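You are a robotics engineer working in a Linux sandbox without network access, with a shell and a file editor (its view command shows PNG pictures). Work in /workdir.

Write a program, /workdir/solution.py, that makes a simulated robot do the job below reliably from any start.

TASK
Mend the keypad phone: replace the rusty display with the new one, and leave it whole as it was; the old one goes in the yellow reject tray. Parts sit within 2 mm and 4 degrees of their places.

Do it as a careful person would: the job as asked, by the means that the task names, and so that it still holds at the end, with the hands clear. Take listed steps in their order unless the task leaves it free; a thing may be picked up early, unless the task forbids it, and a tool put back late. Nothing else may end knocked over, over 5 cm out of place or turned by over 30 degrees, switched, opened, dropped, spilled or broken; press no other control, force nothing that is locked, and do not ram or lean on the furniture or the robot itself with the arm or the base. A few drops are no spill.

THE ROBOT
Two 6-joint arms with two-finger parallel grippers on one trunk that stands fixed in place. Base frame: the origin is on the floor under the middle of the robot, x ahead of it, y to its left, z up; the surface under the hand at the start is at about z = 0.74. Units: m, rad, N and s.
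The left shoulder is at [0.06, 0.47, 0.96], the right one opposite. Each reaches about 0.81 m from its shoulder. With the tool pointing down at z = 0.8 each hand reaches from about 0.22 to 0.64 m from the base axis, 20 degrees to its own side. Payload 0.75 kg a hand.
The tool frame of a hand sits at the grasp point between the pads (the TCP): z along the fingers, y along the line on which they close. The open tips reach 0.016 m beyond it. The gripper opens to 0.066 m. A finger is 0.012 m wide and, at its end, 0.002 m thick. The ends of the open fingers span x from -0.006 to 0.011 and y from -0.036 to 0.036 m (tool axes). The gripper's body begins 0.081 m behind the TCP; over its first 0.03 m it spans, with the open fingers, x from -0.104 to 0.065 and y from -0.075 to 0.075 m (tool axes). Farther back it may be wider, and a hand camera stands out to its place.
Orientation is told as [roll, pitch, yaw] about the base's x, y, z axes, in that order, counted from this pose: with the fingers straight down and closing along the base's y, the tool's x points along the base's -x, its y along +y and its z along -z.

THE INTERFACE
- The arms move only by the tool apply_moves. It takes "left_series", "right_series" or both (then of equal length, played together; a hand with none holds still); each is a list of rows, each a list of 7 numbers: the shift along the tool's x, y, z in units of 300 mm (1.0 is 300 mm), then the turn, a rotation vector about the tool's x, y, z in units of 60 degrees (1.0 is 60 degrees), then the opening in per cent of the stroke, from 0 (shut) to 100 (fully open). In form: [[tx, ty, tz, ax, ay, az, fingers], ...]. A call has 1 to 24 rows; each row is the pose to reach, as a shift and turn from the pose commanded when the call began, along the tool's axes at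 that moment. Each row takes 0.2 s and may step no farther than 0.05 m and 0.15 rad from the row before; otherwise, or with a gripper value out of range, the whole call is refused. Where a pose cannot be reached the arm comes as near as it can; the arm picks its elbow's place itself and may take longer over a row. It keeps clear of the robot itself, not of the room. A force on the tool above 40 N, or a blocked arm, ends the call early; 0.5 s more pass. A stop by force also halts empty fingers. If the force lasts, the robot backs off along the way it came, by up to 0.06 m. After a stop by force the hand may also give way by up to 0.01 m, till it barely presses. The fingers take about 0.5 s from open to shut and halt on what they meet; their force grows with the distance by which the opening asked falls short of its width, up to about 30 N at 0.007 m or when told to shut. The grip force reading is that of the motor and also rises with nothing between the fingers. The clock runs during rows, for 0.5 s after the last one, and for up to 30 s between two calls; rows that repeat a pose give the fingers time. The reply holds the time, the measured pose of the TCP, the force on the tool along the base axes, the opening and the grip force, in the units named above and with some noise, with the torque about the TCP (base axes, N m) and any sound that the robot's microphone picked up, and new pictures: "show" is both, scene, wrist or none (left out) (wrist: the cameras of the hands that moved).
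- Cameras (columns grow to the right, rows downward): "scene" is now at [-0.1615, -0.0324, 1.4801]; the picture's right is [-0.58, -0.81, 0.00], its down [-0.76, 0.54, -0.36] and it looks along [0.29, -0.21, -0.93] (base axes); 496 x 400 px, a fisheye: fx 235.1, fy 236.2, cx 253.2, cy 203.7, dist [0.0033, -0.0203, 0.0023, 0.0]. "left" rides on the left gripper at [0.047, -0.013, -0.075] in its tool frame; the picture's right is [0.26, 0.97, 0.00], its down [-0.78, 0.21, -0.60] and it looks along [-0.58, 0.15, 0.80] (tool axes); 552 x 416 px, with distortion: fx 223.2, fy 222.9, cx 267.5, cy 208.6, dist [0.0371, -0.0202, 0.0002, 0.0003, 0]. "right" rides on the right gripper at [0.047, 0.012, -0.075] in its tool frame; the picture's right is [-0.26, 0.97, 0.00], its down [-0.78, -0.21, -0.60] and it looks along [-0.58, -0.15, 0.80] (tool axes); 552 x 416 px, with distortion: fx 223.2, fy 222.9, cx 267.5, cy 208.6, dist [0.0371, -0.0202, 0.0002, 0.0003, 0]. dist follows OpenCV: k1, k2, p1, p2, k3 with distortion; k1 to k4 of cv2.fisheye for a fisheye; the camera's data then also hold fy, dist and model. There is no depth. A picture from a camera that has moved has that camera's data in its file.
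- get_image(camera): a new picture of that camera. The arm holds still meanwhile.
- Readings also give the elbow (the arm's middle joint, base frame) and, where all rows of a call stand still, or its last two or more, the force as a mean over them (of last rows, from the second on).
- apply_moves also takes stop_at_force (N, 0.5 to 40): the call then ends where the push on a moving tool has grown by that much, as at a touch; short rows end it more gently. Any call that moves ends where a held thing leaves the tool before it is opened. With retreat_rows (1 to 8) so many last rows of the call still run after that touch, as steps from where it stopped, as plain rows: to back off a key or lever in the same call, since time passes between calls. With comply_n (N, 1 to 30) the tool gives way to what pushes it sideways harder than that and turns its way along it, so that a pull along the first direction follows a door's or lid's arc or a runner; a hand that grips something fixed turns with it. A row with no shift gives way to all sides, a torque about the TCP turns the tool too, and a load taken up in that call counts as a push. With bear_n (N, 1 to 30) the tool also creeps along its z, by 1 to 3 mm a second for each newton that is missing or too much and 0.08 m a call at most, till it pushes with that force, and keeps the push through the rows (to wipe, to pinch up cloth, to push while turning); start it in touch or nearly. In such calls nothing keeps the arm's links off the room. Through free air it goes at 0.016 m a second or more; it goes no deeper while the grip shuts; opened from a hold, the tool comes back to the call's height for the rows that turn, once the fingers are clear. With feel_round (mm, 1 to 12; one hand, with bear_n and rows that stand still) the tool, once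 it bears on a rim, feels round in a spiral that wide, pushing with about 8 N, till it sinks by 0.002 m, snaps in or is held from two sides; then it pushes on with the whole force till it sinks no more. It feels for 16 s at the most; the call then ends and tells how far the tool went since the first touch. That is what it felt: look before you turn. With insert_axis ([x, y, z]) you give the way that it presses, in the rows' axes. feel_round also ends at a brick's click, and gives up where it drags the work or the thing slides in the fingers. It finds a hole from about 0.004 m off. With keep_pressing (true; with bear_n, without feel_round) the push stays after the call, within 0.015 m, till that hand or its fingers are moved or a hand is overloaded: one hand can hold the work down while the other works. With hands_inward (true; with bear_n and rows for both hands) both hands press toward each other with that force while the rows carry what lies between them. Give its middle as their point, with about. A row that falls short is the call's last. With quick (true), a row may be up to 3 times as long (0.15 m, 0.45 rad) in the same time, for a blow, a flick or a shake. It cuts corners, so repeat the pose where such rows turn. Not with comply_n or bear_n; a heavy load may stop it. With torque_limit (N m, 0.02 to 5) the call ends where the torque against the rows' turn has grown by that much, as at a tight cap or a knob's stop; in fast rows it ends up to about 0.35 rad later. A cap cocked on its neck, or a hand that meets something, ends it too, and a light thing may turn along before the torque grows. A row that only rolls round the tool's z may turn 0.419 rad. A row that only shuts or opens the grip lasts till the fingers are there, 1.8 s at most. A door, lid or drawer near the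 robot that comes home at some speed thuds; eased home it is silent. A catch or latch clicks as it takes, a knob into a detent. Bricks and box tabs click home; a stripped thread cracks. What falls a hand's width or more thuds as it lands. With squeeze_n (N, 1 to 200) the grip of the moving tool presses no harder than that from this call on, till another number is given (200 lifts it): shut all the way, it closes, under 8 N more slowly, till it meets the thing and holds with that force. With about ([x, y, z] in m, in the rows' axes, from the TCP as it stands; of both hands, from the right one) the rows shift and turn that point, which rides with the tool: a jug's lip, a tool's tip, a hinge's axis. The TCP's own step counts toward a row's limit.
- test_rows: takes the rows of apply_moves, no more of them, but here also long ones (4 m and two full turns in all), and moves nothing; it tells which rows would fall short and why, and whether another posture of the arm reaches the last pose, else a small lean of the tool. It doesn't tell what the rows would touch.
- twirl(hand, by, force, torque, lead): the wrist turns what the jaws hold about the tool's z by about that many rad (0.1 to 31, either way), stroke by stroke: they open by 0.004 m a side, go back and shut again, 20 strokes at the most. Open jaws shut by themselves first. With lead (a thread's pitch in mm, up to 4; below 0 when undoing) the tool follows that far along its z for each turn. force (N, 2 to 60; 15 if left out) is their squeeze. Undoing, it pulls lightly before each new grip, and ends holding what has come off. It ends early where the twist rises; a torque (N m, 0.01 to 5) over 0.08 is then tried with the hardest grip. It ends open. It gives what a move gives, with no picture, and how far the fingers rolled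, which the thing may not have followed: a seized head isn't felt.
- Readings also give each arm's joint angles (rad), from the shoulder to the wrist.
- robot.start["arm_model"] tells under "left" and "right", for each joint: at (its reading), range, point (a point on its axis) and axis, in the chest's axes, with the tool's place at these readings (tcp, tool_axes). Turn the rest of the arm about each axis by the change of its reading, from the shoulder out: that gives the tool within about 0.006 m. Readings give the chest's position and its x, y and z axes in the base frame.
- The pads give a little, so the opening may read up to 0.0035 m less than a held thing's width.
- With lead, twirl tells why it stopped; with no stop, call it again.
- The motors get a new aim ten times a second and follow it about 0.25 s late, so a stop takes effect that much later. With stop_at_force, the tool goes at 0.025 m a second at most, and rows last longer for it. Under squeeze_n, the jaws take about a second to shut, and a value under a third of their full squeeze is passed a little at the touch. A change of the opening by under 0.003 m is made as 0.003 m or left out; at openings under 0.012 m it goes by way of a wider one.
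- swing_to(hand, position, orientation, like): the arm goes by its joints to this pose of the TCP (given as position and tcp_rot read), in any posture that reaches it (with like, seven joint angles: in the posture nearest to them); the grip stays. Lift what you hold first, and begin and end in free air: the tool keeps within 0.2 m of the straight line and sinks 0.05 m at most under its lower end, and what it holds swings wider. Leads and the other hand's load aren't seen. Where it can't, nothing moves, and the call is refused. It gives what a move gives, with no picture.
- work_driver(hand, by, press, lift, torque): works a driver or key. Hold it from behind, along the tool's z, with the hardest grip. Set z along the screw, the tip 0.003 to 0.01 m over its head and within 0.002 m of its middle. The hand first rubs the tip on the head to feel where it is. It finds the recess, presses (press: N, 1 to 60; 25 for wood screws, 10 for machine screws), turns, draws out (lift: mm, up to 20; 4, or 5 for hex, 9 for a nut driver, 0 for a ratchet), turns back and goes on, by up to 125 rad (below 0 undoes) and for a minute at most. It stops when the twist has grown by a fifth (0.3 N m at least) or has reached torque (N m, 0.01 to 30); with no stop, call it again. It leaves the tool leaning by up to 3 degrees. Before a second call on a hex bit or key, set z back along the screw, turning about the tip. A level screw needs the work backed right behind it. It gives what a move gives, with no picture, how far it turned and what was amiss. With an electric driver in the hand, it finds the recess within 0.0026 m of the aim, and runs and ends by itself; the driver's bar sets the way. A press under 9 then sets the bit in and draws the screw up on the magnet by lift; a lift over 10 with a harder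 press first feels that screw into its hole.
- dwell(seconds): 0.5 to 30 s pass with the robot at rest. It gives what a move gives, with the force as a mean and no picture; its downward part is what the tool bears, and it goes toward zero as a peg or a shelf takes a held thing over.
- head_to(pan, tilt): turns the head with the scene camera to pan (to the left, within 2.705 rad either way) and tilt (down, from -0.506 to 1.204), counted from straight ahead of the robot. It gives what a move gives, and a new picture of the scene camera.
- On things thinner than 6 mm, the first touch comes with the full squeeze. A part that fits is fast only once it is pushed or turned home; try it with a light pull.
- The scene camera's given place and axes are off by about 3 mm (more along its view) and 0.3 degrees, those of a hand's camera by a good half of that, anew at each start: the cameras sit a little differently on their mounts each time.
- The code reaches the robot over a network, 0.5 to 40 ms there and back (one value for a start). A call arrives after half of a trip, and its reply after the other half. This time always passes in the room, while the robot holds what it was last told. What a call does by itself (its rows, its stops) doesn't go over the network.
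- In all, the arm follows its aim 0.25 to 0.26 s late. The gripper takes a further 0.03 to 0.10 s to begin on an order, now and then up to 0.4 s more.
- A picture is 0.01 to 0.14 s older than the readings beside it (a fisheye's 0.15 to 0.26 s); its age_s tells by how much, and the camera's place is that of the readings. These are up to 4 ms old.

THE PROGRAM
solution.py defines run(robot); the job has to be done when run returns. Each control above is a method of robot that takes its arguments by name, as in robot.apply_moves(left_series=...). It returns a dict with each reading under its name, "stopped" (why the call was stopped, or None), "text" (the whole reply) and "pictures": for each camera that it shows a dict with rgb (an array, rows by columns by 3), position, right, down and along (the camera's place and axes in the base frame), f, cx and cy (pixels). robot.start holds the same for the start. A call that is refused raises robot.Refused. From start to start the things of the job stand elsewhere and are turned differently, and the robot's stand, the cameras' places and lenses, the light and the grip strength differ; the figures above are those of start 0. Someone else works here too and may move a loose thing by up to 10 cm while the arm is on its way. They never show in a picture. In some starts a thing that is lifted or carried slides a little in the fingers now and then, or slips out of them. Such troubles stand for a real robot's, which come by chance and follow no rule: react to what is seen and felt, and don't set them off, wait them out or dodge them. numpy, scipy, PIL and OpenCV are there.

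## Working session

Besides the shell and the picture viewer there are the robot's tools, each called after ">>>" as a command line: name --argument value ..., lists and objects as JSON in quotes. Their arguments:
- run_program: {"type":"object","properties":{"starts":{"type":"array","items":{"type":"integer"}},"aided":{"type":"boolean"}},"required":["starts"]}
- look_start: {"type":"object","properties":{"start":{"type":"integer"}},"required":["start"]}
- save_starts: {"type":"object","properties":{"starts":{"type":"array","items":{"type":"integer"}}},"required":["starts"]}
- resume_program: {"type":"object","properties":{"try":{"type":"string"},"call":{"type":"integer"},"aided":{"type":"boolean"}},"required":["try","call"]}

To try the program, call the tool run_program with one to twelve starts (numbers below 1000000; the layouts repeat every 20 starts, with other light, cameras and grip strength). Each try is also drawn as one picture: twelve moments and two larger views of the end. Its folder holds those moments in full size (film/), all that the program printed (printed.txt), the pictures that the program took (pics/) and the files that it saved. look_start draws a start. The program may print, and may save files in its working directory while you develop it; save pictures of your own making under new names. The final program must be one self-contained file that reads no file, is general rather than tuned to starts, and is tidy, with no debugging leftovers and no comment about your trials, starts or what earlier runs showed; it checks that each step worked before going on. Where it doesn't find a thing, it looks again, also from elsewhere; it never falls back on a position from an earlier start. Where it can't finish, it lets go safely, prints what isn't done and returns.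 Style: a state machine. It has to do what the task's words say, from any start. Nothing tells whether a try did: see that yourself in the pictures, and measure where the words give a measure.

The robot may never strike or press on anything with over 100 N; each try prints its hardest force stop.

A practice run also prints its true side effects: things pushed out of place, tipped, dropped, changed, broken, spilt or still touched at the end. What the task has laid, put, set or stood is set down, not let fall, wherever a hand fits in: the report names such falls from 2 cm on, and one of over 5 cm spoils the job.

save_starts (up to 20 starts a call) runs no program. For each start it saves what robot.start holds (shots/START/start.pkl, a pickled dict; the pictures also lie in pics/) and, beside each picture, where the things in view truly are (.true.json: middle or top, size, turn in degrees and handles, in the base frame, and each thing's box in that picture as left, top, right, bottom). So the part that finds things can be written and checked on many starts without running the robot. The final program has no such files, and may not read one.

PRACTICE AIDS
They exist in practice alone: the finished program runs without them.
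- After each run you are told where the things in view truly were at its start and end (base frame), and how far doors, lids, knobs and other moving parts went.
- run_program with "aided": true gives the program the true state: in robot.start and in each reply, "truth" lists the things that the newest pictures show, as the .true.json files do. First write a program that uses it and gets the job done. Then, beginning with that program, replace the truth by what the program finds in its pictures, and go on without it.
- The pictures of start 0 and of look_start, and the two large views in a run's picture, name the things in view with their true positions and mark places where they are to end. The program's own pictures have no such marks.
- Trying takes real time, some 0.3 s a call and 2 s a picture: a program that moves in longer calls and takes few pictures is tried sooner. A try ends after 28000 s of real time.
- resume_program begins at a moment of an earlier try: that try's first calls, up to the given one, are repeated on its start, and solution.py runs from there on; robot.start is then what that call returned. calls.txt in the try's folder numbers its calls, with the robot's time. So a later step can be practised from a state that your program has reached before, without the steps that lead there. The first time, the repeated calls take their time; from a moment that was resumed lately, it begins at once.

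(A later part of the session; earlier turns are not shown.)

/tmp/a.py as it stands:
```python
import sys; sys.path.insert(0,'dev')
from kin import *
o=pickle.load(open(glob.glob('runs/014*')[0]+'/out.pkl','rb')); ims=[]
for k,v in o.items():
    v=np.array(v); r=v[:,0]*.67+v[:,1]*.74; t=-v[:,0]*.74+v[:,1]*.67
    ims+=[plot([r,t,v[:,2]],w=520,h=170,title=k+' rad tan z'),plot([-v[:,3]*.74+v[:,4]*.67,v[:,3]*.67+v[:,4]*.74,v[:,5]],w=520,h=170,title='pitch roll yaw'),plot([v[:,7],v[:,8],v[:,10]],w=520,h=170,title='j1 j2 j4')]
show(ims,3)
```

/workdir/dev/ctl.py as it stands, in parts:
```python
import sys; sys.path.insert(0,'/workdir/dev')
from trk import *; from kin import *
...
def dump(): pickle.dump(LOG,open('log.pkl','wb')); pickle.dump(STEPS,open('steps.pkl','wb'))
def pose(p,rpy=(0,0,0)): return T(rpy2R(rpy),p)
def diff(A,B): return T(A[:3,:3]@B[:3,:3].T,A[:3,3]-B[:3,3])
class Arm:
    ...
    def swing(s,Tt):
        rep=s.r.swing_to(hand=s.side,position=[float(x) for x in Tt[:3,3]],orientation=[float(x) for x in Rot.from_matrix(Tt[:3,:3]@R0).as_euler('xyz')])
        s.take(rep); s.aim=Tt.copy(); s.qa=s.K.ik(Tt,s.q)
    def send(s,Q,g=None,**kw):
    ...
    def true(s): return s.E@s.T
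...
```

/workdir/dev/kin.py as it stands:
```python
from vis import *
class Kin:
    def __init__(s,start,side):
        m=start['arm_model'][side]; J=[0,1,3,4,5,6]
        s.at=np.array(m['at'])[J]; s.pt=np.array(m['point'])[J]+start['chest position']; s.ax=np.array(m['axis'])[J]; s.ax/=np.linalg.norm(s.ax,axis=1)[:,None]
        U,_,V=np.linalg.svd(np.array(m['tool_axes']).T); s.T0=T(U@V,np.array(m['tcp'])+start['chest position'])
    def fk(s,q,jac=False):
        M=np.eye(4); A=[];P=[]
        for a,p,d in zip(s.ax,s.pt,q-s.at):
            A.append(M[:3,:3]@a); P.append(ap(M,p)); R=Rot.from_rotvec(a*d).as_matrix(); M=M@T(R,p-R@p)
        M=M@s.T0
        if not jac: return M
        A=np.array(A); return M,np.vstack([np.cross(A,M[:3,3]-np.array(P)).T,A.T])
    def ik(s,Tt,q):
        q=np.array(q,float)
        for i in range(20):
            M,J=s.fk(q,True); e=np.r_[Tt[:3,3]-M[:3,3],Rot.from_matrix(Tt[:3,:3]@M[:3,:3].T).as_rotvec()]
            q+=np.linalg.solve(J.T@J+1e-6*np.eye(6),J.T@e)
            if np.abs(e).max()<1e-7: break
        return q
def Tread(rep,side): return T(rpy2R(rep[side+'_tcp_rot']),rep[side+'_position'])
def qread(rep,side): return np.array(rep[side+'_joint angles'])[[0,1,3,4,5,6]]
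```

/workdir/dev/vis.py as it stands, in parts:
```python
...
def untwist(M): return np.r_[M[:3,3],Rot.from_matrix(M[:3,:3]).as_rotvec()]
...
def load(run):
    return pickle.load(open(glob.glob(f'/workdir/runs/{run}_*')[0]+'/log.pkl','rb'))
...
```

>>> run_program --starts '[3]' --aided true

```text
start 3: the program ran to its end; ended at 275 s after 288 calls; force stops 0; side effects: none; picture: runs/014_start3/film.png
truly, at the start (base frame, m): new display middle [0.445, 0.033, 0.757], turned -121.0 degrees; front shell middle [0.385, -0.16, 0.771], turned -90.0 degrees; battery cover middle [0.385, -0.16, 0.778], turned -90.0 degrees; rejects top [0.305, 0.03, 0.744], turned -87.0 degrees; yellow reject tray middle [0.305, 0.03, 0.751], turned -87.0 degrees; parts board middle [0.445, 0.033, 0.747], turned -120.0 degrees; parts board middle [0.355, -0.36, 0.747], turned -90.0 degrees; leaflet middle [0.66, -0.118, 0.873], turned -83.0 degrees; yellow small plug middle [0.431, 0.304, 0.744], turned -90.0 degrees; orange keypad phone middle [0.546, 0.278, 0.772], turned -90.0 degrees; yellow lead middle [0.289, 0.325, 0.742]; yellow wide plug middle [0.431, 0.346, 0.744], turned -90.0 degrees; purple phone middle [0.567, 0.366, 0.772], turned -90.0 degrees
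truly, at the end (base frame, m): new display middle [0.445, 0.033, 0.757], turned -121.0 degrees; front shell middle [0.385, -0.16, 0.771], turned -90.0 degrees; battery cover middle [0.385, -0.16, 0.778], turned -90.0 degrees; rejects top [0.305, 0.03, 0.744], turned -87.0 degrees; parts board middle [0.445, 0.033, 0.747], turned -120.0 degrees; yellow reject tray middle [0.305, 0.03, 0.751], turned -87.0 degrees; yellow lead middle [0.289, 0.325, 0.742]; leaflet middle [0.66, -0.118, 0.873], turned -83.0 degrees; yellow small plug middle [0.431, 0.304, 0.744], turned -90.0 degrees; yellow wide plug middle [0.431, 0.346, 0.744], turned -90.0 degrees; parts board middle [0.355, -0.36, 0.747], turned -90.0 degrees; brown pin plug middle [0.435, 0.422, 0.744], turned -90.0 degrees; orange keypad phone middle [0.546, 0.278, 0.772], turned -90.0 degrees; purple phone middle [0.567, 0.366, 0.772], turned -90.0 degrees; green phone middle [0.564, 0.454, 0.772], turned -90.0 degrees
```

```bash
cd /workdir; python3 /tmp/a.py
```

```text
(no output)
```

View /workdir/pics/v.png

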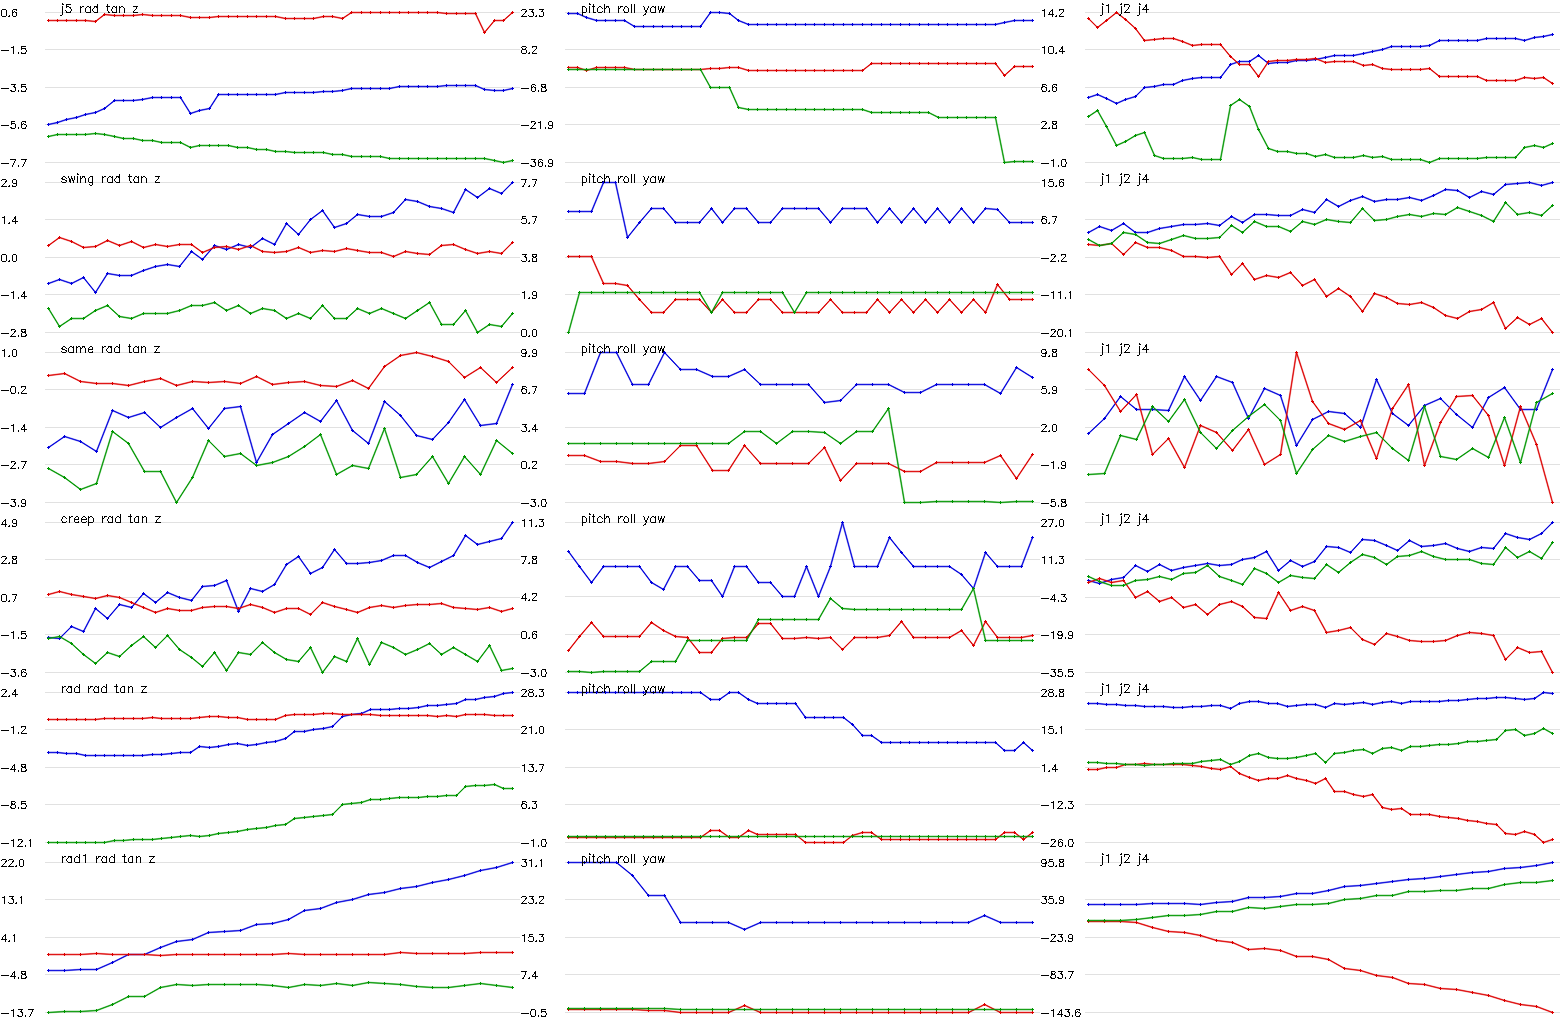

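```bash
cd /workdir; cat > solution.py <<'E'
import sys; sys.path.insert(0,'/workdir/dev')
from ctl import *
def run(robot):
  out={}
  try:
    R=Arm(robot,'right'); L=Arm(robot,'left')
    L.swing(pose([0.3,0.3,1.0])); P=pose([0.385,-0.11,0.86])
    R.swing(P); q0=R.qa.copy(); up=R.K.ik(pose([0.385,-0.11,0.87]),q0)-q0; rad=R.K.ik(pose([0.385+.00067,-0.11+.00074,0.86]),q0)-q0
    band=np.sign(up)*np.array([0,30,16,0,8,0])*.001; e=np.eye(6)*.001
    def rep(name,f,n):
        R.swing(pose([0.385,-0.11,0.89])); R.swing(P); out[name]=[]
        for i in range(n):
            f(i); out[name].append((np.r_[untwist(diff(R.T,P)),R.q-q0]*1000))
    wig=lambda q:[q-4*e[1],q-24*e[1],q-4*e[1],q-14*e[1]]
    for j in (5,4,3): rep(f'j{j}',lambda i:R.send(wig(q0+e[j]*.7*i)),40)
    rep('same',lambda i:R.send([q0+up+band]*2+[q0+up*(1-k/3) for k in (1,2,3,3)]+wig(q0)),20)
    def f(i): R.swing(R.K.fk(q0+.7*i*(e[4]+e[5])-14*e[1]))
    rep('swing j4 j5',f,40)
    def f(i): R.swing(R.K.fk(q0-.1*i*up))
    rep('swing down',f,30)
  finally: pickle.dump(out,open('out.pkl','wb'))
E
sed -i 's/runs\/014/runs\/015/' /tmp/a.py
```

```text
(no output)
```

>>> run_program --starts '[3]' --aided true

```text
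start 3: the program ran to its end; ended at 275 s after 224 calls; force stops 0; side effects: none; picture: runs/015_start3/film.png
truly, at the start (base frame, m): new display middle [0.445, 0.033, 0.757], turned -121.0 degrees; front shell middle [0.385, -0.16, 0.771], turned -90.0 degrees; battery cover middle [0.385, -0.16, 0.778], turned -90.0 degrees; rejects top [0.305, 0.03, 0.744], turned -87.0 degrees; yellow reject tray middle [0.305, 0.03, 0.751], turned -87.0 degrees; parts board middle [0.445, 0.033, 0.747], turned -120.0 degrees; parts board middle [0.355, -0.36, 0.747], turned -90.0 degrees; leaflet middle [0.66, -0.118, 0.873], turned -83.0 degrees; yellow small plug middle [0.431, 0.304, 0.744], turned -90.0 degrees; orange keypad phone middle [0.546, 0.278, 0.772], turned -90.0 degrees; yellow lead middle [0.289, 0.325, 0.742]; yellow wide plug middle [0.431, 0.346, 0.744], turned -90.0 degrees; purple phone middle [0.567, 0.366, 0.772], turned -90.0 degrees
truly, at the end (base frame, m): new display middle [0.445, 0.033, 0.757], turned -121.0 degrees; front shell middle [0.385, -0.16, 0.771], turned -90.0 degrees; battery cover middle [0.385, -0.16, 0.778], turned -90.0 degrees; rejects top [0.305, 0.03, 0.744], turned -87.0 degrees; parts board middle [0.445, 0.033, 0.747], turned -120.0 degrees; yellow reject tray middle [0.305, 0.03, 0.751], turned -87.0 degrees; yellow lead middle [0.289, 0.325, 0.742]; parts board middle [0.355, -0.36, 0.747], turned -90.0 degrees; leaflet middle [0.66, -0.118, 0.873], turned -83.0 degrees; yellow small plug middle [0.431, 0.304, 0.744], turned -90.0 degrees; yellow wide plug middle [0.431, 0.346, 0.744], turned -90.0 degrees; brown pin plug middle [0.435, 0.422, 0.744], turned -90.0 degrees; orange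 keypad phone middle [0.546, 0.278, 0.772], turned -90.0 degrees; purple phone middle [0.567, 0.366, 0.772], turned -90.0 degrees; green phone middle [0.564, 0.454, 0.772], turned -90.0 degrees
```

```bash
cd /workdir; python3 /tmp/a.py; tail -n 3 runs/015*/calls.txt
```

```text
222 273.9 s swing_to
223 274.6 s swing_to
224 275.4 s swing_to
```

View /workdir/pics/v.png

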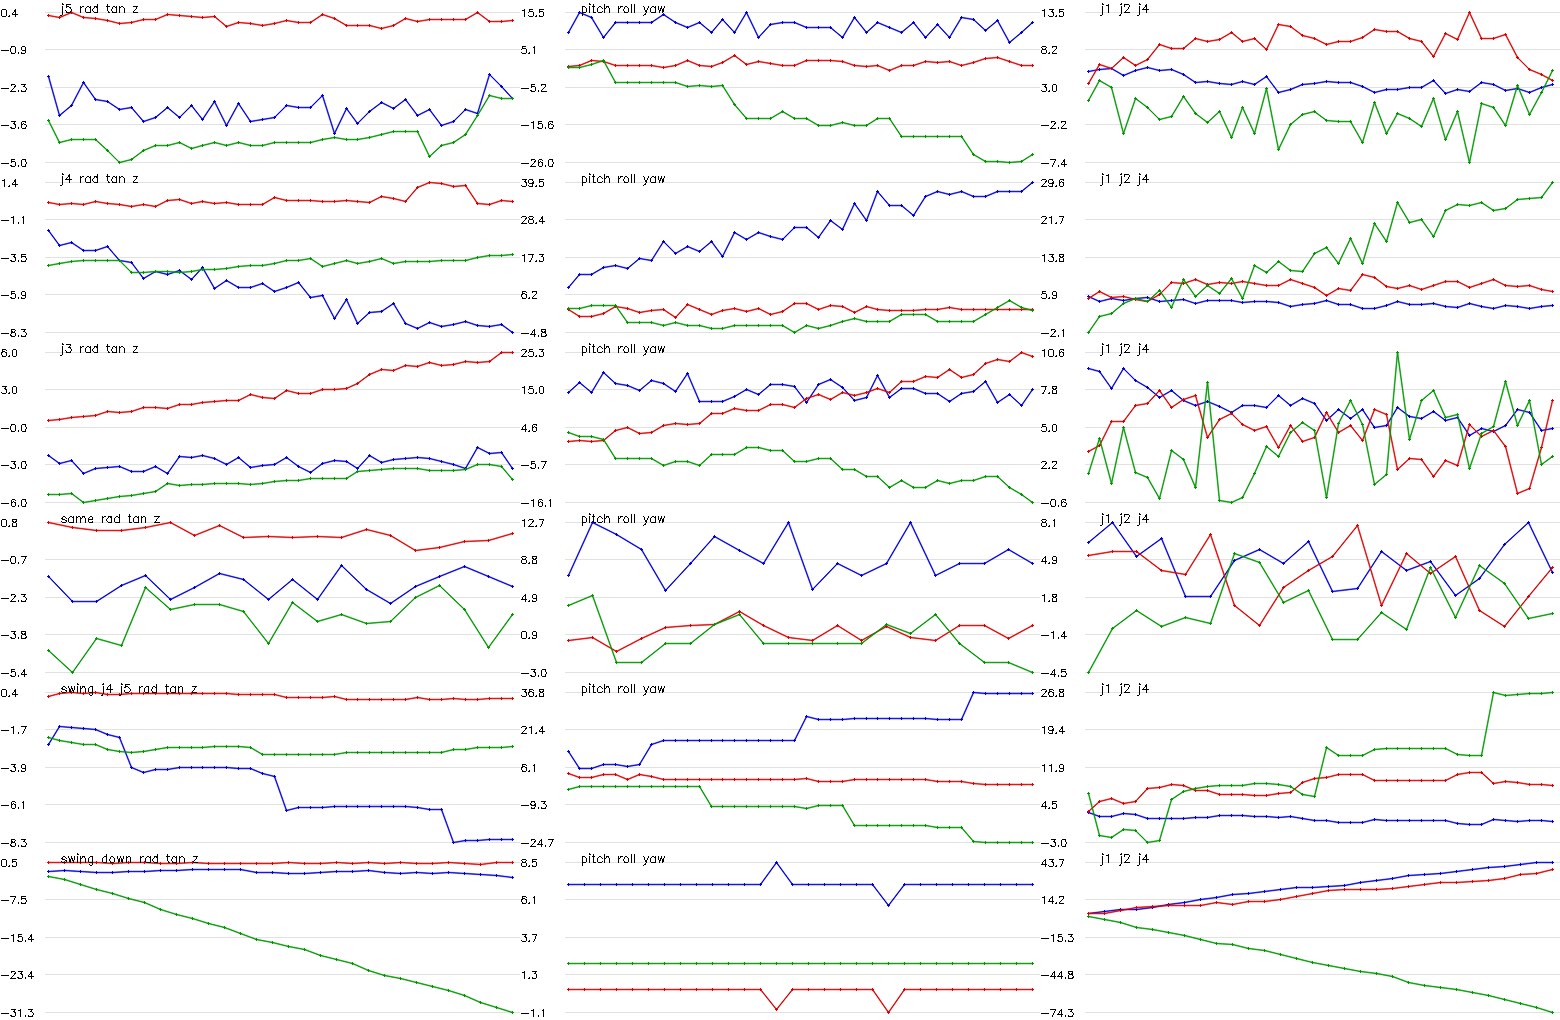

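```bash
mkdir -p /workdir/src; cd /workdir/src; cat > a_base.py <<'E'
"""Mends the keypad phone: its rusty display is swapped for the new one.

Cover, battery, chassis and board are lifted out and laid on the rails, the rusty
display goes into the reject tray, and the new display and the four parts go back in.
Every thing is located by fitting a model of its edges to the hand cameras' pictures.

Lengths are in mm and angles in rad. A pose is a 4 x 4 matrix. A thing's own frame sits
at the middle of its underside, x along the phone toward its lens, z up. A hand's frame
sits between its fingertips, with the base's axes when the fingers point down.
"""
from collections import namedtuple

import cv2
import numpy as np
from numpy.linalg import inv, norm, solve
from scipy.ndimage import gaussian_filter1d
from scipy.optimize import lsq_linear
from scipy.spatial.transform import Rotation

TABLE = 740.0                   # height of the table top


class Trouble(Exception):
    """A step did not work out; it may be tried again."""


# ---------------------------------------------------------------- geometry

def rigid(rotation, position):
    pose = np.eye(4)
    pose[:3, :3], pose[:3, 3] = rotation, position
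    return pose


def frame(x=0.0, y=0.0, z=0.0, roll=0.0, pitch=0.0, yaw=0.0):
    return rigid(Rotation.from_euler("xyz", [roll, pitch, yaw]).as_matrix(), [x, y, z])


def from_axes(axes, position):
    """The pose with these roughly orthogonal axes, at a position given in metres."""
    u, _, v = np.linalg.svd(np.transpose(axes))
    return rigid(u @ v, 1000 * np.array(position))


def twist(vector):
    """The pose that shifts by vector[:3] and turns by the rotation vector vector[3:]."""
    return rigid(Rotation.from_rotvec(vector[3:]).as_matrix(), vector[:3])


def offset(origin, pose):
    """Shift and turn that lead from origin to pose, in origin's axes."""
    change = inv(origin) @ pose
    return np.r_[change[:3, 3], Rotation.from_matrix(change[:3, :3]).as_rotvec()]


def error(pose, goal):
    """Shift and turn that lead from pose to goal, in the base's axes."""
    turn = Rotation.from_matrix(goal[:3, :3] @ pose[:3, :3].T)
    return np.r_[goal[:3, 3] - pose[:3, 3], turn.as_rotvec()]


def apply(pose, points):
    return np.asarray(points) @ pose[:3, :3].T + pose[:3, 3]


def heading(pose):
    return np.arctan2(pose[1, 0], pose[0, 0])


def slope(pose):
    return np.arccos(np.clip(pose[2, 2], -1, 1))


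def flat(pose, z):
    """The level pose at height z with the place and heading of this one."""
    return frame(pose[0, 3], pose[1, 3], z, yaw=heading(pose))


def spread(shift, tilt, turn=None, rise=None):
    """Covariance of a pose from its standard deviations."""
    rise = shift if rise is None else rise
    turn = tilt if turn is None else turn
    return np.diag(np.square([shift, shift, rise, tilt, tilt, turn]))

E
cat > b_shapes.py <<'E'

# ---------------------------------------------------------------- what things look like

# An edge is told by the mix of red, green and blue that is stronger on its inner side.
BRIGHT, DARK, PALE, RED, NOT_RED, GREEN, BLUE, ORANGE, YELLOW, GREY = range(10)
MIXES = np.array([(.33, .34, .33), (-.33, -.34, -.33), (0, .2, .8), (1, -.5, -.5),
                  (-1, .5, .5), (-.8, 1, -.2), (-1, 0, 1), (1, 0, -1), (.5, .5, -1),
                  (-.9, -.3, .6)], np.float32)

# Columns of a table of edge points. FACING is 1 where the point only shows if the side
# face beside it is turned to the camera, -1 where it only shows if it is not, else 0.
POINT, TANGENT, OUTWARD, COLOUR, FACING = slice(0, 3), slice(3, 6), slice(6, 9), 9, 10

# edges: the table of edge points; solids: boxes (x0, x1, y0, y1, z0, z1) that hide things
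Shape = namedtuple("Shape", "edges solids")


def line(start, end, outward, colour, pace=2.0, facing=0):
    start, run = np.array(start, float), np.subtract(end, start)
    count = max(1, round(norm(run) / pace))
    points = start + np.outer((np.arange(count) + 0.5) / count, run)
    return np.c_[points, np.tile(np.r_[run / norm(run), outward, colour, facing], (count, 1))]


def ring(x, y, z, radius, colour, count=12):
    angles = (np.arange(count) + 0.5) * 2 * np.pi / count
    outward = np.c_[np.cos(angles), np.sin(angles), np.zeros(count)]
    return np.c_[[x, y, z] + radius * outward, np.cross([0, 0, 1], outward), outward,
                 np.tile([colour, 0], (count, 1))]


def patch(x0, x1, half, z, colour, corner=1.0, sides="near far left right", **options):
    """The rim of a level rectangle that reaches from -half to half in y."""
    rims = {"near": ((x0, corner - half, z), (x0, half - corner, z), (-1, 0, 0)),
            "far": ((x1, corner - half, z), (x1, half - corner, z), (1, 0, 0)),
            "left": ((x0 + corner, half, z), (x1 - corner, half, z), (0, 1, 0)),
            "right": ((x0 + corner, -half, z), (x1 - corner, -half, z), (0, -1, 0))}
    return np.vstack([line(*rims[side], colour, **options) for side in sides.split()])


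def slab(length, width, height, colour, corner, pace):
    """The outline of an upright box: the foot of its seen faces, the top of the others."""
    return np.vstack([patch(-length / 2, length / 2, width / 2, z, colour, corner,
                            pace=pace, facing=facing) for z, facing in ((0, 1), (height, -1))])


def shape(edges, solids=()):
    return Shape(np.vstack(edges), np.reshape(solids, (-1, 6)).astype(float))


JIG = shape(
    [slab(176, 84, 6.5, DARK, 7, 2.5),
     patch(-69.3, -58.4, 17, 29.1, ORANGE), patch(58.4, 69.3, 17, 29.1, ORANGE),
     *(ring(x, y, 6.5, 3.35, BRIGHT) for x in (-76.4, 76.4) for y in (-32.2, 32.2))],
    [(-57, 57, -24, 24, 26, 29.5), (-69, 69, -16.8, 16.8, 7, 28), (70, 96, -9, 9, 18, 38)])
KEYPAD = shape(
    [patch(-46.4, -6.2, 19.1, 32.9, BRIGHT, 4),
     *(ring(-26.24 + 7.01 * i, 12.03 * j, 32.9, 1.43, DARK, 4)
       for i in range(-2, 3) for j in (-1, 0, 1))])
RAILS = shape([slab(150, 250, 4, GREY, 10, 4)])
TRAY = shape([slab(90, 110, 22, YELLOW, 10, 3)])

COVER = shape(
    [patch(-58, 58, 25, 15.5, RED, 5), ring(38.4, 0, 15.5, 5.56, NOT_RED, 24)],
    [(-57.5, 57.5, -24.5, 24.5, 0, 15)])
BATTERY = shape(
    [patch(-26.5, 18.2, 17, 5.1, BLUE, sides="near left right"),
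     patch(18.2, 26.5, 17, 5.1, ORANGE), patch(-22.1, -13.8, 9.2, 5.1, BRIGHT)],
    [(-26, 26, -16.5, 16.5, 0, 4.8)])
CHASSIS = shape(
    [patch(-56, 56, 23, 5, PALE, 4), patch(-23, -8.8, 15.1, 5, BRIGHT),
     ring(38.5, 0, 9.15, 4.3, DARK, 24)[np.r_[0:5, 19:24]],
     patch(16, 28.9, 9, 7.8, DARK, 3, sides="far", pace=1)],
    [(-55.5, 55.5, -22.5, 22.5, 0.5, 4.5)])
BOARD = shape(
    [patch(-54, -3, 21, 1, GREEN, sides="near left right"),
     patch(27, 54, 21, 1, GREEN, sides="far left right"),
     patch(-2.4, 25.8, 20.2, 3, PALE), patch(-30.6, -14.4, 13.1, 2.4, ORANGE)],
    [(-53.5, 53.5, -20.5, 20.5, 0, 0.7), (-1.5, 25, -20, 20, 1, 2.7)])
DISPLAY = shape(
    [patch(-23, 23, 19, 4, PALE, pace=1.6),
     patch(-22, -5.4, 7.94, 4, ORANGE, sides="far left right", pace=1.3),
     patch(-13.25, -8.1, 5, 4.2, DARK, pace=1.3)],
    [(-22.5, 22.5, -18.5, 18.5, 0, 3.5)])


def finger_lines(width, side):
    """Tip corners of a finger, and how its near and far outlines run up from them."""
    y = side * width / 2
    return (np.array([-4.67, y + side * 3.89, 0]), np.array([-6.36, side * 11.71, 30]),
            np.array([4.67, y, 0]), np.array([11.0, side * 3.07, 30]))


def fingers(width):
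    edges = []
    for side in (-1, 1):
        near, near_run, far, far_run = finger_lines(width, side)
        edges += [line(far - (1.2, 0, 0), far - (8.2, 0, 0), (0, -side, -1), DARK, 0.9),
                  line(near + 0.08 * near_run, near + near_run, (-1, 0, 0), DARK, 1.5),
                  line(far + 0.08 * far_run, far + far_run, (1, -side, 0), DARK, 1.5)]
    return shape(edges)

E
cat > c_view.py <<'E'

# ---------------------------------------------------------------- seeing

# score: the share of the edge points in view that were found; count: how many were in view
Fit = namedtuple("Fit", "pose cov score count")


class View:
    """One picture and the pose of the camera that took it."""

    def __init__(self, picture, pose):
        self.picture, self.pose = picture, pose
        rgb = picture["rgb"].astype(np.float32)
        self.rgb = rgb * (150 / max(np.percentile(rgb, 75), 40))
        self.hidden = np.zeros(rgb.shape[:2], np.uint8)

    def project(self, points):
        """Pixel coordinates of points in the base frame."""
        picture, k = self.picture, self.picture["dist"]
        local = apply(inv(self.pose), points)
        xy = local[..., :2] / np.maximum(local[..., 2:], 1.0)
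        r2 = np.sum(xy ** 2, axis=-1, keepdims=True) + 1e-12
        if picture["model"] == "fisheye":
            angle = np.arctan(np.sqrt(r2))
            xy = xy * angle * np.polyval([*k[::-1], 1], angle ** 2) / np.sqrt(r2)
        else:
            r2, skew = np.minimum(r2, 3.0), np.array([k[3], k[2]])
            gain = np.polyval([k[4], k[1], k[0], 1], r2) + 2 * (xy @ skew)[..., None]
            xy = xy * gain + r2 * skew
        return xy * [picture["f"], picture["fy"]] + [picture["cx"], picture["cy"]]

    def hide(self, points):
        """Marks what lies behind the hull of these points as hidden."""
        hull = cv2.convexHull(np.clip(self.project(points), -3000, 3000).astype(np.int32))
        cv2.fillConvexPoly(self.hidden, hull, 1)
        cv2.polylines(self.hidden, [hull], True, 1, 9)

    def shows(self, pixels):
        rows, columns = self.hidden.shape
        inside = np.all((pixels > 3) & (pixels < [columns - 4, rows - 4]), axis=-1)
        u, v = np.moveaxis(np.clip(pixels, 0, [columns - 1, rows - 1]).astype(int), -1, 0)
        return inside & (self.hidden[v, u] == 0)

    def sample(self, pixels, blur=0.0):
        rgb = cv2.GaussianBlur(self.rgb, (0, 0), blur) if blur else self.rgb
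        return cv2.remap(rgb, pixels.astype(np.float32), None, cv2.INTER_LINEAR,
                         borderMode=cv2.BORDER_REPLICATE)

    def visible(self, body, pose, blockers=()):
        """The edge points of a body that should show; blockers are (solids, pose) pairs."""
        edges, eye = body.edges, self.pose[:3, 3]
        points = apply(pose, edges[:, POINT])
        toward = np.sum(edges[:, OUTWARD] * (apply(inv(pose), eye) - edges[:, POINT]), axis=1)
        keep = self.shows(self.project(points)) & (toward * edges[:, FACING] >= 0)
        for solids, place in [(body.solids, pose), *blockers]:
            local = apply(inv(place), points)
            ray = apply(inv(place), eye) - local + 1e-9
            for box in solids:
                ends = np.array([(box[0::2] - local) / ray, (box[1::2] - local) / ray])
                enter, leave = ends.min(axis=0).max(axis=1), ends.max(axis=0).min(axis=1)
                keep &= ~((enter < leave) & (leave > 0.01) & (enter < 1))
        return edges[keep]

    def seek(self, edges, pose, reach):
        """Seeks each edge point across its edge: where it is, the normal, and a weight."""
        pixels = self.project(apply(pose, edges[:, POINT]))
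        along, out = (self.project(apply(pose, edges[:, POINT] + 0.1 * edges[:, way])) - pixels
                      for way in (TANGENT, OUTWARD))
        along /= norm(along, axis=1, keepdims=True) + 1e-9
        normal = along[:, ::-1] * [1, -1]
        normal *= np.sign(np.sum(normal * out, axis=1, keepdims=True))
        steps = np.arange(-reach - 2, reach + 2.01, 0.5)
        across = pixels[:, None] + normal[:, None] * steps[:, None]
        profile = np.mean([self.sample(across + k * along[:, None]) for k in (-1.2, 0, 1.2)], 0)
        profile = np.einsum("nsc,nc->ns", profile, MIXES[edges[:, COLOUR].astype(int)])
        fall = -2 * gaussian_filter1d(profile, 1.4, axis=1, order=1, mode="nearest")
        before, here, after = fall[:, :-2], fall[:, 1:-1], fall[:, 2:]
        steps = steps[1:-1]
        peaks = (here >= before) & (here > after) & (here > 2.5) & (np.abs(steps) <= reach)
        merit = peaks * np.sqrt(np.abs(here)) * np.exp(-0.5 * (steps / (0.8 * reach)) ** 2)
        best = np.arange(len(edges)), merit.argmax(axis=1)
        bend = np.minimum(before[best] - 2 * here[best] + after[best], -1e-6)
        shift = steps[best[1]] + 0.5 * np.clip(0.5 * (before - after)[best] / bend, -0.5, 0.5)
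        weight = (merit[best] > 0) * np.clip(here[best] / 12, 0.2, 1)
        return pixels + normal * shift[:, None], normal, weight

    def fit(self, body, guess, cov, blockers=(), reach=8.0):
        """The body's most likely pose, given a guess and its covariance (own axes)."""
        change, prior = np.zeros(6), inv(cov)
        probes = np.diag([1e-3] * 3 + [1e-5] * 3)
        for reach in np.geomspace(reach, 2, 3 + int(reach / 3)):
            edges = self.visible(body, guess @ twist(change), blockers)
            if len(edges) < 15:
                return Fit(guess, cov, 0.0, len(edges))
            found, normal, weight = self.seek(edges, guess @ twist(change), reach)

            def misses(vector):
                pixels = self.project(apply(guess @ twist(vector), edges[:, POINT]))
                return np.sum((pixels - found) * normal, axis=1)

            miss = misses(change)
            jacobian = np.transpose([(misses(change + p) - miss) / p.sum() for p in probes])
            for scale in np.maximum(reach / np.arange(2, 6), 0.5):
                trust = weight / (1 + (miss / scale) ** 2) ** 2 / max(reach / 3, 1) ** 2
                information = jacobian.T @ (jacobian * trust[:, None]) + prior
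                change = change - solve(information, jacobian.T @ (trust * miss) + prior @ change)
                miss = misses(change)
        score = np.mean((np.abs(miss) < 1) & (weight > 0))
        return Fit(guess @ twist(change), inv(information), score, len(edges))

    def from_above(self, centre, size, cell):
        """The picture laid on the level plane through centre: colours, and where they hold."""
        steps = cell * np.arange(-size, size + 1)
        grid = np.stack(np.meshgrid(steps, steps, [0], indexing="ij"), axis=-1)[:, :, 0]
        pixels = self.project(grid + centre)
        per_cell = cell * self.picture["f"] / norm(self.pose[:3, 3] - centre)
        return self.sample(pixels, 0.4 * per_cell), self.shows(pixels)

    def sweep(self, body, guess, radius, cell, swing=np.pi, count=4):
        """Tries a level body at all places and headings round a guess; gives the best poses."""
        edges = body.edges[body.edges[:, FACING] <= 0]
        edges = edges[::1 + len(edges) // 80]
        top, extent = np.median(edges[:, 2]), norm(edges[:, :2], axis=1).max()
        inner, margin = int(radius / cell), int(extent / cell) + 2
        rgb, valid = self.from_above(guess[:3, 3] + [0, 0, top], inner + margin, cell)
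        answers = {}
        for colour in set(edges[:, COLOUR]):
            fall = -np.array(np.gradient(rgb @ MIXES[int(colour)]))
            fall *= valid / (norm(fall, axis=0) + 3)
            for way in range(16):
                match = fall[0] * np.cos(way * np.pi / 8) + fall[1] * np.sin(way * np.pi / 8)
                match = np.maximum(match, 0).astype(np.float32) ** 3
                answers[colour, way] = match + cv2.dilate(match, np.ones((3, 3), np.uint8))
        pace = min(1.5 * cell / extent, 0.15)
        yaws = heading(guess) + pace * np.arange(-int(swing / pace), int(swing / pace) + 1)
        size = 2 * inner + 1
        scores = np.zeros((len(yaws), size, size), np.float32)
        for score, yaw in zip(scores, yaws):
            turn = frame(yaw=yaw)
            cells = np.rint(apply(turn, edges[:, POINT])[:, :2] / cell).astype(int) + margin
            out = apply(turn, edges[:, OUTWARD])
            ways = np.rint(np.arctan2(out[:, 1], out[:, 0]) * 8 / np.pi).astype(int) % 16
            for (i, j), colour, way in zip(cells, edges[:, COLOUR], ways):
                score += answers[colour, way][i:i + size, j:j + size]
        found, near = [], int(0.3 * extent / cell) + 1
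        for _ in range(count):
            k, i, j = np.unravel_index(scores.argmax(), scores.shape)
            x, y = guess[:2, 3] + cell * (np.array([i, j]) - inner)
            found.append((scores[k, i, j] / len(edges) / 2, frame(x, y, guess[2, 3], yaw=yaws[k])))
            alike = np.cos(yaws - yaws[k]) > 0
            scores[alike, max(i - near, 0):i + near + 1, max(j - near, 0):j + near + 1] = 0
        return found


def camera_pose(picture):
    return from_axes([picture["right"], picture["down"], picture["along"]], picture["position"])

E
cat > /workdir/dev/build.py <<'E'
import glob
def source(): return ''.join(open(f).read() for f in sorted(glob.glob('/workdir/src/[a-z]_*.py')))
def module():
    import types,sys
    open('/tmp/main.py','w').write(source())
    m=types.ModuleType('main'); m.__file__='/tmp/main.py'; sys.modules['main']=m; exec(compile(source(),'/tmp/main.py','exec'),m.__dict__); return m
E
cat > /tmp/a.py <<'E'
import sys,time,json,pickle; sys.path.insert(0,'/workdir/dev')
import build; build.module(); from main import *
np.set_printoptions(precision=2,suppress=True,linewidth=200)
for s in range(20):
    st=pickle.load(open(f'shots/{s}/start.pkl','rb')); p=st['pictures']['scene']; v=View(p,camera_pose(p))
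    th={}
    for c in ('scene','left','right'):
        for t in json.load(open(f'shots/{s}/pics/000_{c}.true.json'))['things']: th[t['name']+str(t.get('size',[0])[0])]=t
    out=[]; t0=time.time()
    for nm,b,z,sw in (('battery cover0.05',COVER,770,np.pi/2),('yellow reject tray0.11',TRAY,740,np.pi/2),('parts board0.25',RAILS,740,np.pi/2),('new display0.038',DISPLAY,755,np.pi)):
        f=v.sweep(b,frame(400,-100,z),420,4,sw,6); c=np.array(th[nm]['centre'][:2])*1000
        d=[norm(q[:2,3]-c) for _,q in f]; k=int(np.argmin(np.array(d)>25))
        out.append(f'{nm[:6]} k{k if d[k]<25 else "-"} d{d[k]:.0f} s{f[k][0]:.2f}/{f[1 if k==0 else 0][0]:.2f}')
    print(s,' | '.join(out),f'{time.time()-t0:.1f}s')
E
cd /workdir; python3 /tmp/a.py
```

```text
0 batter k0 d9 s0.59/0.50 | yellow k0 d5 s0.59/0.32 | parts  k0 d11 s0.52/0.37 | new di k0 d9 s0.50/0.36 0.4s
1 batter k0 d1 s0.61/0.51 | yellow k0 d4 s0.61/0.55 | parts  k0 d3 s0.56/0.40 | new di k0 d2 s0.57/0.44 0.3s
2 batter k0 d8 s0.50/0.43 | yellow k0 d6 s0.56/0.36 | parts  k0 d8 s0.46/0.34 | new di k0 d10 s0.44/0.38 0.3s
3 batter k0 d6 s0.56/0.47 | yellow k0 d8 s0.59/0.31 | parts  k0 d11 s0.52/0.35 | new di k0 d9 s0.55/0.53 0.3s
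4 batter k0 d11 s0.63/0.52 | yellow k0 d8 s0.59/0.42 | parts  k0 d9 s0.55/0.40 | new di k0 d9 s0.59/0.40 0.3s
5 batter k0 d6 s0.60/0.50 | yellow k0 d6 s0.55/0.40 | parts  k0 d9 s0.51/0.39 | new di k0 d8 s0.53/0.39 0.3s
6 batter k0 d2 s0.61/0.52 | yellow k0 d5 s0.59/0.40 | parts  k0 d7 s0.56/0.39 | new di k0 d5 s0.56/0.37 0.3s
7 batter k0 d4 s0.59/0.47 | yellow k0 d6 s0.54/0.38 | parts  k0 d5 s0.53/0.36 | new di k0 d2 s0.54/0.42 0.3s
8 batter k0 d7 s0.57/0.47 | yellow k0 d11 s0.54/0.39 | parts  k0 d5 s0.50/0.35 | new di k0 d8 s0.53/0.40 0.3s
9 batter k0 d2 s0.56/0.46 | yellow k0 d3 s0.59/0.30 | parts  k0 d4 s0.50/0.37 | new di k1 d4 s0.49/0.51 0.3s
10 batter k0 d7 s0.56/0.45 | yellow k0 d5 s0.53/0.36 | parts  k0 d9 s0.45/0.34 | new di k0 d7 s0.57/0.39 0.3s
11 batter k0 d2 s0.61/0.50 | yellow k0 d4 s0.61/0.32 | parts  k0 d2 s0.55/0.39 | new di k0 d5 s0.57/0.40 0.3s
12 batter k0 d5 s0.60/0.49 | yellow k0 d6 s0.60/0.31 | parts  k0 d7 s0.55/0.37 | new di k0 d7 s0.58/0.39 0.3s
13 batter k0 d4 s0.63/0.51 | yellow k0 d4 s0.60/0.53 | parts  k0 d4 s0.58/0.40 | new di k0 d5 s0.57/0.41 0.3s
14 batter k0 d7 s0.60/0.48 | yellow k0 d5 s0.60/0.41 | parts  k0 d8 s0.54/0.38 | new di k0 d8 s0.53/0.41 0.3s
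15 batter k0 d6 s0.62/0.52 | yellow k0 d6 s0.59/0.40 | parts  k0 d6 s0.55/0.39 | new di k0 d5 s0.53/0.41 0.3s
16 batter k0 d5 s0.61/0.49 | yellow k0 d6 s0.60/0.32 | parts  k0 d4 s0.54/0.39 | new di k0 d9 s0.57/0.38 0.3s
17 batter k0 d5 s0.62/0.50 | yellow k0 d2 s0.55/0.48 | parts  k0 d3 s0.55/0.39 | new di k0 d6 s0.59/0.39 0.3s
18 batter k0 d10 s0.60/0.49 | yellow k0 d8 s0.59/0.39 | parts  k0 d10 s0.53/0.37 | new di k0 d11 s0.54/0.35 0.3s
19 batter k0 d9 s0.62/0.50 | yellow k0 d8 s0.59/0.42 | parts  k0 d11 s0.53/0.39 | new di k0 d7 s0.53/0.38 0.3s
```

```bash
cd /workdir/src; sed -i 's/^from scipy.optimize import lsq_linear\n//' a_base.py; python3 - <<'E'
s=open('a_base.py').read().replace("from scipy.optimize import lsq_linear\n","").replace("from collections import namedtuple\n","from collections import namedtuple\nfrom itertools import product\n"); open('a_base.py','w').write(s)
E
cat > d_arm.py <<'E'

# ---------------------------------------------------------------- the arms

DOWN = np.diag([-1.0, 1.0, -1.0])               # the tool's axes at zero roll, pitch and yaw
TIPS = rigid(DOWN, (3.4, 0, 16))                # the hand's frame in the tool's
STROKE = 66.0
JOINTS = [0, 1, 3, 4, 5, 6]                     # the readings that belong to real joints
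REACH = 588.0                                   # from shoulder to wrist, elbow still bent

# A joint comes to rest at its aim + SAG, less FRICTION in the direction that it moved.
SAG = np.array([0, 19.5, 8, 0, -1, 0]) / 1000
FRICTION = np.array([3.2, 15.5, 8, 3.5, 4, 3]) / 1000
# How far off a small move of a joint ends when it carries on, and when it turns back.
SCATTER_ON = np.array([0.8, 0.5, 0.6, 2.5, 1.0, 2.5]) / 1000
SCATTER_BACK = np.array([1.0, 1.5, 1.5, 3.0, 2.5, 3.0]) / 1000
# Errors of a pose that count alike when the hand is steered.
ALIKE = np.array([0.25, 0.25, 0.35, 0.008, 0.008, 0.004])


class Arm:
    """One arm: its kinematics, moves that allow for sag and friction, and its camera."""

    def __init__(self, robot, side):
        self.robot, self.side = robot, side
        start, model = robot.start, robot.start["arm_model"][side]
        chest = from_axes(start["chest axes"], start["chest position"])
        axes = np.array(model["axis"])[JOINTS] @ chest[:3, :3].T
        self.axes = axes / norm(axes, axis=1, keepdims=True)
        self.points = apply(chest, 1000 * np.array(model["point"])[JOINTS])
        self.zero = np.array(model["at"])[JOINTS]
        self.limits = np.array(model["range"])[JOINTS]
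        self.rest = chest @ from_axes(model["tool_axes"], model["tcp"]) @ TIPS
        self.trim = np.zeros(6)                 # true joint angles less the readings
        self.sag, self.friction, self.way = SAG.copy(), FRICTION.copy(), np.zeros(6)
        self.opening = STROKE
        self.read(start)
        self.aim = self.joints - self.sag
        self.told_mount = inv(self.pose) @ camera_pose(start["pictures"][side])
        self.mount = self.told_mount

    def forward(self, joints):
        """The hand's pose at these joint angles, and its Jacobian."""
        pose, axes, points = np.eye(4), [], []
        turns = Rotation.from_rotvec(self.axes * (joints - self.zero)[:, None]).as_matrix()
        for turn, axis, point in zip(turns, self.axes, self.points):
            axes.append(pose[:3, :3] @ axis)
            points.append(apply(pose, point))
            pose = pose @ rigid(turn, point - turn @ point)
        pose = pose @ self.rest
        return pose, np.vstack([np.cross(axes, pose[:3, 3] - points).T, np.transpose(axes)])

    def inverse(self, goal, joints):
        scale = np.array([1, 1, 1, 200, 200, 200])
        for _ in range(40):
            pose, jacobian = self.forward(joints)
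            jacobian, miss = jacobian * scale[:, None], error(pose, goal) * scale
            if norm(miss) < 1e-3:
                break
            change = solve(jacobian.T @ jacobian + np.eye(6), jacobian.T @ miss)
            joints = joints + change / max(1, np.abs(change).max() / 0.4)
        return joints

    def reaches(self, pose):
        wrist = apply(pose @ inv(self.rest), self.points[4])
        roll = np.arctan2(*(wrist - self.points[0])[1::-1]) - heading(pose)
        return 250 < norm(wrist - self.points[1]) < REACH and np.cos(roll) > np.cos(2.8)

    @property
    def pose(self):
        return self.forward(self.joints + self.trim)[0]

    def read(self, reply):
        def own(name):
            return np.array(reply[f"{self.side}_{name}"])

        turn = Rotation.from_euler("xyz", own("tcp_rot")).as_matrix() @ DOWN
        self.joints = self.inverse(rigid(turn, 1000 * own("position")) @ TIPS,
                                   own("joint angles")[JOINTS])
        self.width, self.force, self.reply = 1000 * own("width"), own("force"), reply

    def view(self):
        picture = self.robot.get_image(camera=self.side)["pictures"][self.side]
        self.joints = self.inverse(camera_pose(picture) @ inv(self.told_mount), self.joints)
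        return View(picture, self.pose @ self.mount)

    def swing(self, goal):
        """A move through free air that also makes the motors' aims known again."""
        self.sag, self.way = SAG.copy(), np.zeros(6)
        self.aim = self.inverse(goal, self.joints + self.trim) - self.trim - self.sag
        tool = self.forward(self.aim)[0] @ inv(TIPS)
        self.read(self.robot.swing_to(
            hand=self.side, position=(tool[:3, 3] / 1000).tolist(),
            orientation=Rotation.from_matrix(tool[:3, :3] @ DOWN).as_euler("xyz").tolist()))

    def send(self, aims, **options):
        """Gives the motors these aims, one a row."""
        for first in range(0, len(aims), 24):
            origin = self.forward(self.aim)[0] @ inv(TIPS)
            rows = [offset(origin, self.forward(aim)[0] @ inv(TIPS)) / np.repeat([300, np.pi / 3], 3)
                    for aim in aims[first:first + 24]]
            series = [[*row.tolist(), float(100 * self.opening / STROKE)] for row in rows]
            self.read(self.robot.apply_moves(**{f"{self.side}_series": series}, **options))
            self.aim = aims[first:first + 24][-1]
            if self.reply["stopped"]:
                raise Trouble(f"the {self.side} arm stopped: {self.reply['stopped']}")

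    def drive(self, path, learn=0.5):
        """Leads the joints' readings along a path; learns from where they end."""
        at, aims, moved = self.joints, [], np.zeros(6, bool)
        for joints in path:
            moves = np.abs(joints - at) > 3e-4
            self.way = np.where(moves, np.sign(joints - at), self.way)
            moved |= moves
            lead = self.way * self.friction * np.where(moved, 1, 0.3) - self.sag
            if not aims:
                aims.append(at + lead - 0.15 * self.way * self.friction)
            at = np.where(moves, joints, at)
            aims.append(at + lead)
        self.send(aims + aims[-1:])
        short = learn * moved * np.clip(at - self.joints, -0.012, 0.012)
        self.sag -= short
        self.friction = np.clip(self.friction + 0.2 * self.way * short,
                                0.6 * FRICTION, 1.5 * FRICTION)

    def move(self, goal, pace=20.0):
        """A straight move of pace mm a row."""
        start, joints, path = self.pose, self.joints + self.trim, []
        change = error(start, goal)
        roll = joints[5] - change[5]
        if abs(roll) > np.pi:
            change[3:] *= 1 - 2 * np.pi / norm(change[3:])
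        count = int(max(norm(change[:3]) / pace, norm(change[3:]) / 0.08)) + 1
        for share in np.arange(1, count + 1) / count:
            turn = Rotation.from_rotvec(share * change[3:]).as_matrix()
            joints = self.inverse(rigid(turn @ start[:3, :3], start[:3, 3] + share * change[:3]),
                                  joints)
            if not (self.limits[:, 0] < joints - self.trim).all() \
                    or not (joints - self.trim < self.limits[:, 1]).all() or joints[2] < 0.2:
                raise Trouble(f"the {self.side} arm does not reach that far")
            path.append(joints - self.trim)
        self.drive(path, 0.7)

    def steer(self, goal, learn=0.5):
        """A small correction by those joints alone whose moving is worth its scatter."""
        pose, jacobian = self.forward(self.joints + self.trim)
        jacobian, miss = jacobian / ALIKE[:, None], error(pose, goal) / ALIKE

        def plan(used):
            change = np.zeros(6)
            change[used] = np.linalg.lstsq(jacobian[:, used], miss, rcond=None)[0]
            scatter = np.where(change * self.way > 0, SCATTER_ON, SCATTER_BACK) * used
            return norm(miss - jacobian @ change) ** 2 + norm(jacobian * scatter) ** 2, change

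        choices = [np.array(used) for used in product([True, False], repeat=6)][:-1]
        change = min(map(plan, choices), key=lambda planned: planned[0])[1]
        self.drive([self.joints + change], learn)

    def set_opening(self, opening):
        self.opening = min(opening, STROKE)
        self.send([self.joints - self.sag + 0.3 * self.way * self.friction] * 3)

E
cd /workdir; cat > solution.py <<'E'
import sys,pickle; sys.path.insert(0,'/workdir/dev')
import build; M=build.module(); from main import *
np.set_printoptions(precision=2,suppress=True,linewidth=200)
def run(robot):
    R=Arm(robot,'right'); L=Arm(robot,'left'); rng=np.random.default_rng(0); out=[]
    L.swing(frame(300,380,960)); R.swing(frame(385,-110,900))
    for k in range(16):
        g=frame(385+rng.uniform(-20,50),-110+rng.uniform(-60,40),830)
        R.move(g@frame(-30,-60,30)); R.move(g@frame(z=30)); R.move(g@frame(z=9),6); tr=[error(g@frame(z=9),R.pose)]
        for i in range(12):
            R.steer(g@frame(z=7)); e=error(g@frame(z=7),R.pose); tr.append(e)
            if norm(e[:2])<.4 and norm(e[3:5])<.01 and abs(e[5])<.006: break
        gl=[]
        while error(g,R.pose)[2]>0.4 and len(gl)<12:
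            z=max(error(g,R.pose)[2]-1.5,0); R.steer(g@frame(z=z)); gl.append(error(g,R.pose))
        out.append((tr,gl,R.sag.copy(),R.friction.copy()))
    pickle.dump(out,open('out.pkl','wb'))
E
cat > /tmp/a.py <<'E'
import pickle,glob,numpy as np,sys
np.set_printoptions(precision=1,suppress=True,linewidth=220)
o=pickle.load(open(sorted(glob.glob('runs/*/out.pkl'))[-1],'rb')); A=[]
for tr,gl,s,f in o:
    tr=np.array(tr); gl=np.array(gl); A+=list(gl)
    print(np.linalg.norm(tr[:,:2],axis=1),'|',np.linalg.norm(gl[:,:2],axis=1),'z',gl[-1,2].round(1),gl[-1,3:]*1000)
A=np.array(A); print('rad',np.sqrt(np.mean((A[:,0]*.68+A[:,1]*.73)**2)),'tan',np.sqrt(np.mean((-A[:,0]*.73+A[:,1]*.68)**2)),s*1000,f*1000)
E
```

```text
(no output)
```

>>> run_program --starts '[3]' --aided true

```text
start 3: the program ran to its end; ended at 321 s after 254 calls; force stops 0; side effects: none; picture: runs/016_start3/film.png
truly, at the start (base frame, m): new display middle [0.445, 0.033, 0.757], turned -121.0 degrees; front shell middle [0.385, -0.16, 0.771], turned -90.0 degrees; battery cover middle [0.385, -0.16, 0.778], turned -90.0 degrees; rejects top [0.305, 0.03, 0.744], turned -87.0 degrees; yellow reject tray middle [0.305, 0.03, 0.751], turned -87.0 degrees; parts board middle [0.445, 0.033, 0.747], turned -120.0 degrees; parts board middle [0.355, -0.36, 0.747], turned -90.0 degrees; leaflet middle [0.66, -0.118, 0.873], turned -83.0 degrees; yellow small plug middle [0.431, 0.304, 0.744], turned -90.0 degrees; orange keypad phone middle [0.546, 0.278, 0.772], turned -90.0 degrees; yellow lead middle [0.289, 0.325, 0.742]; yellow wide plug middle [0.431, 0.346, 0.744], turned -90.0 degrees; purple phone middle [0.567, 0.366, 0.772], turned -90.0 degrees
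truly, at the end (base frame, m): new display middle [0.445, 0.033, 0.757], turned -121.0 degrees; front shell middle [0.385, -0.16, 0.771], turned -90.0 degrees; battery cover middle [0.385, -0.16, 0.778], turned -90.0 degrees; rejects top [0.305, 0.03, 0.744], turned -87.0 degrees; parts board middle [0.445, 0.033, 0.747], turned -120.0 degrees; yellow reject tray middle [0.305, 0.03, 0.751], turned -87.0 degrees; leaflet middle [0.66, -0.118, 0.873], turned -83.0 degrees; yellow lead middle [0.289, 0.325, 0.742]; parts board middle [0.355, -0.36, 0.747], turned -90.0 degrees; yellow wide plug middle [0.431, 0.346, 0.744], turned -90.0 degrees; brown pin plug middle [0.435, 0.422, 0.744], turned -90.0 degrees; yellow small plug middle [0.431, 0.304, 0.744], turned -90.0 degrees; orange keypad phone middle [0.546, 0.278, 0.772], turned -90.0 degrees; purple phone middle [0.567, 0.366, 0.772], turned -90.0 degrees; green phone middle [0.564, 0.454, 0.772], turned -90.0 degrees
```

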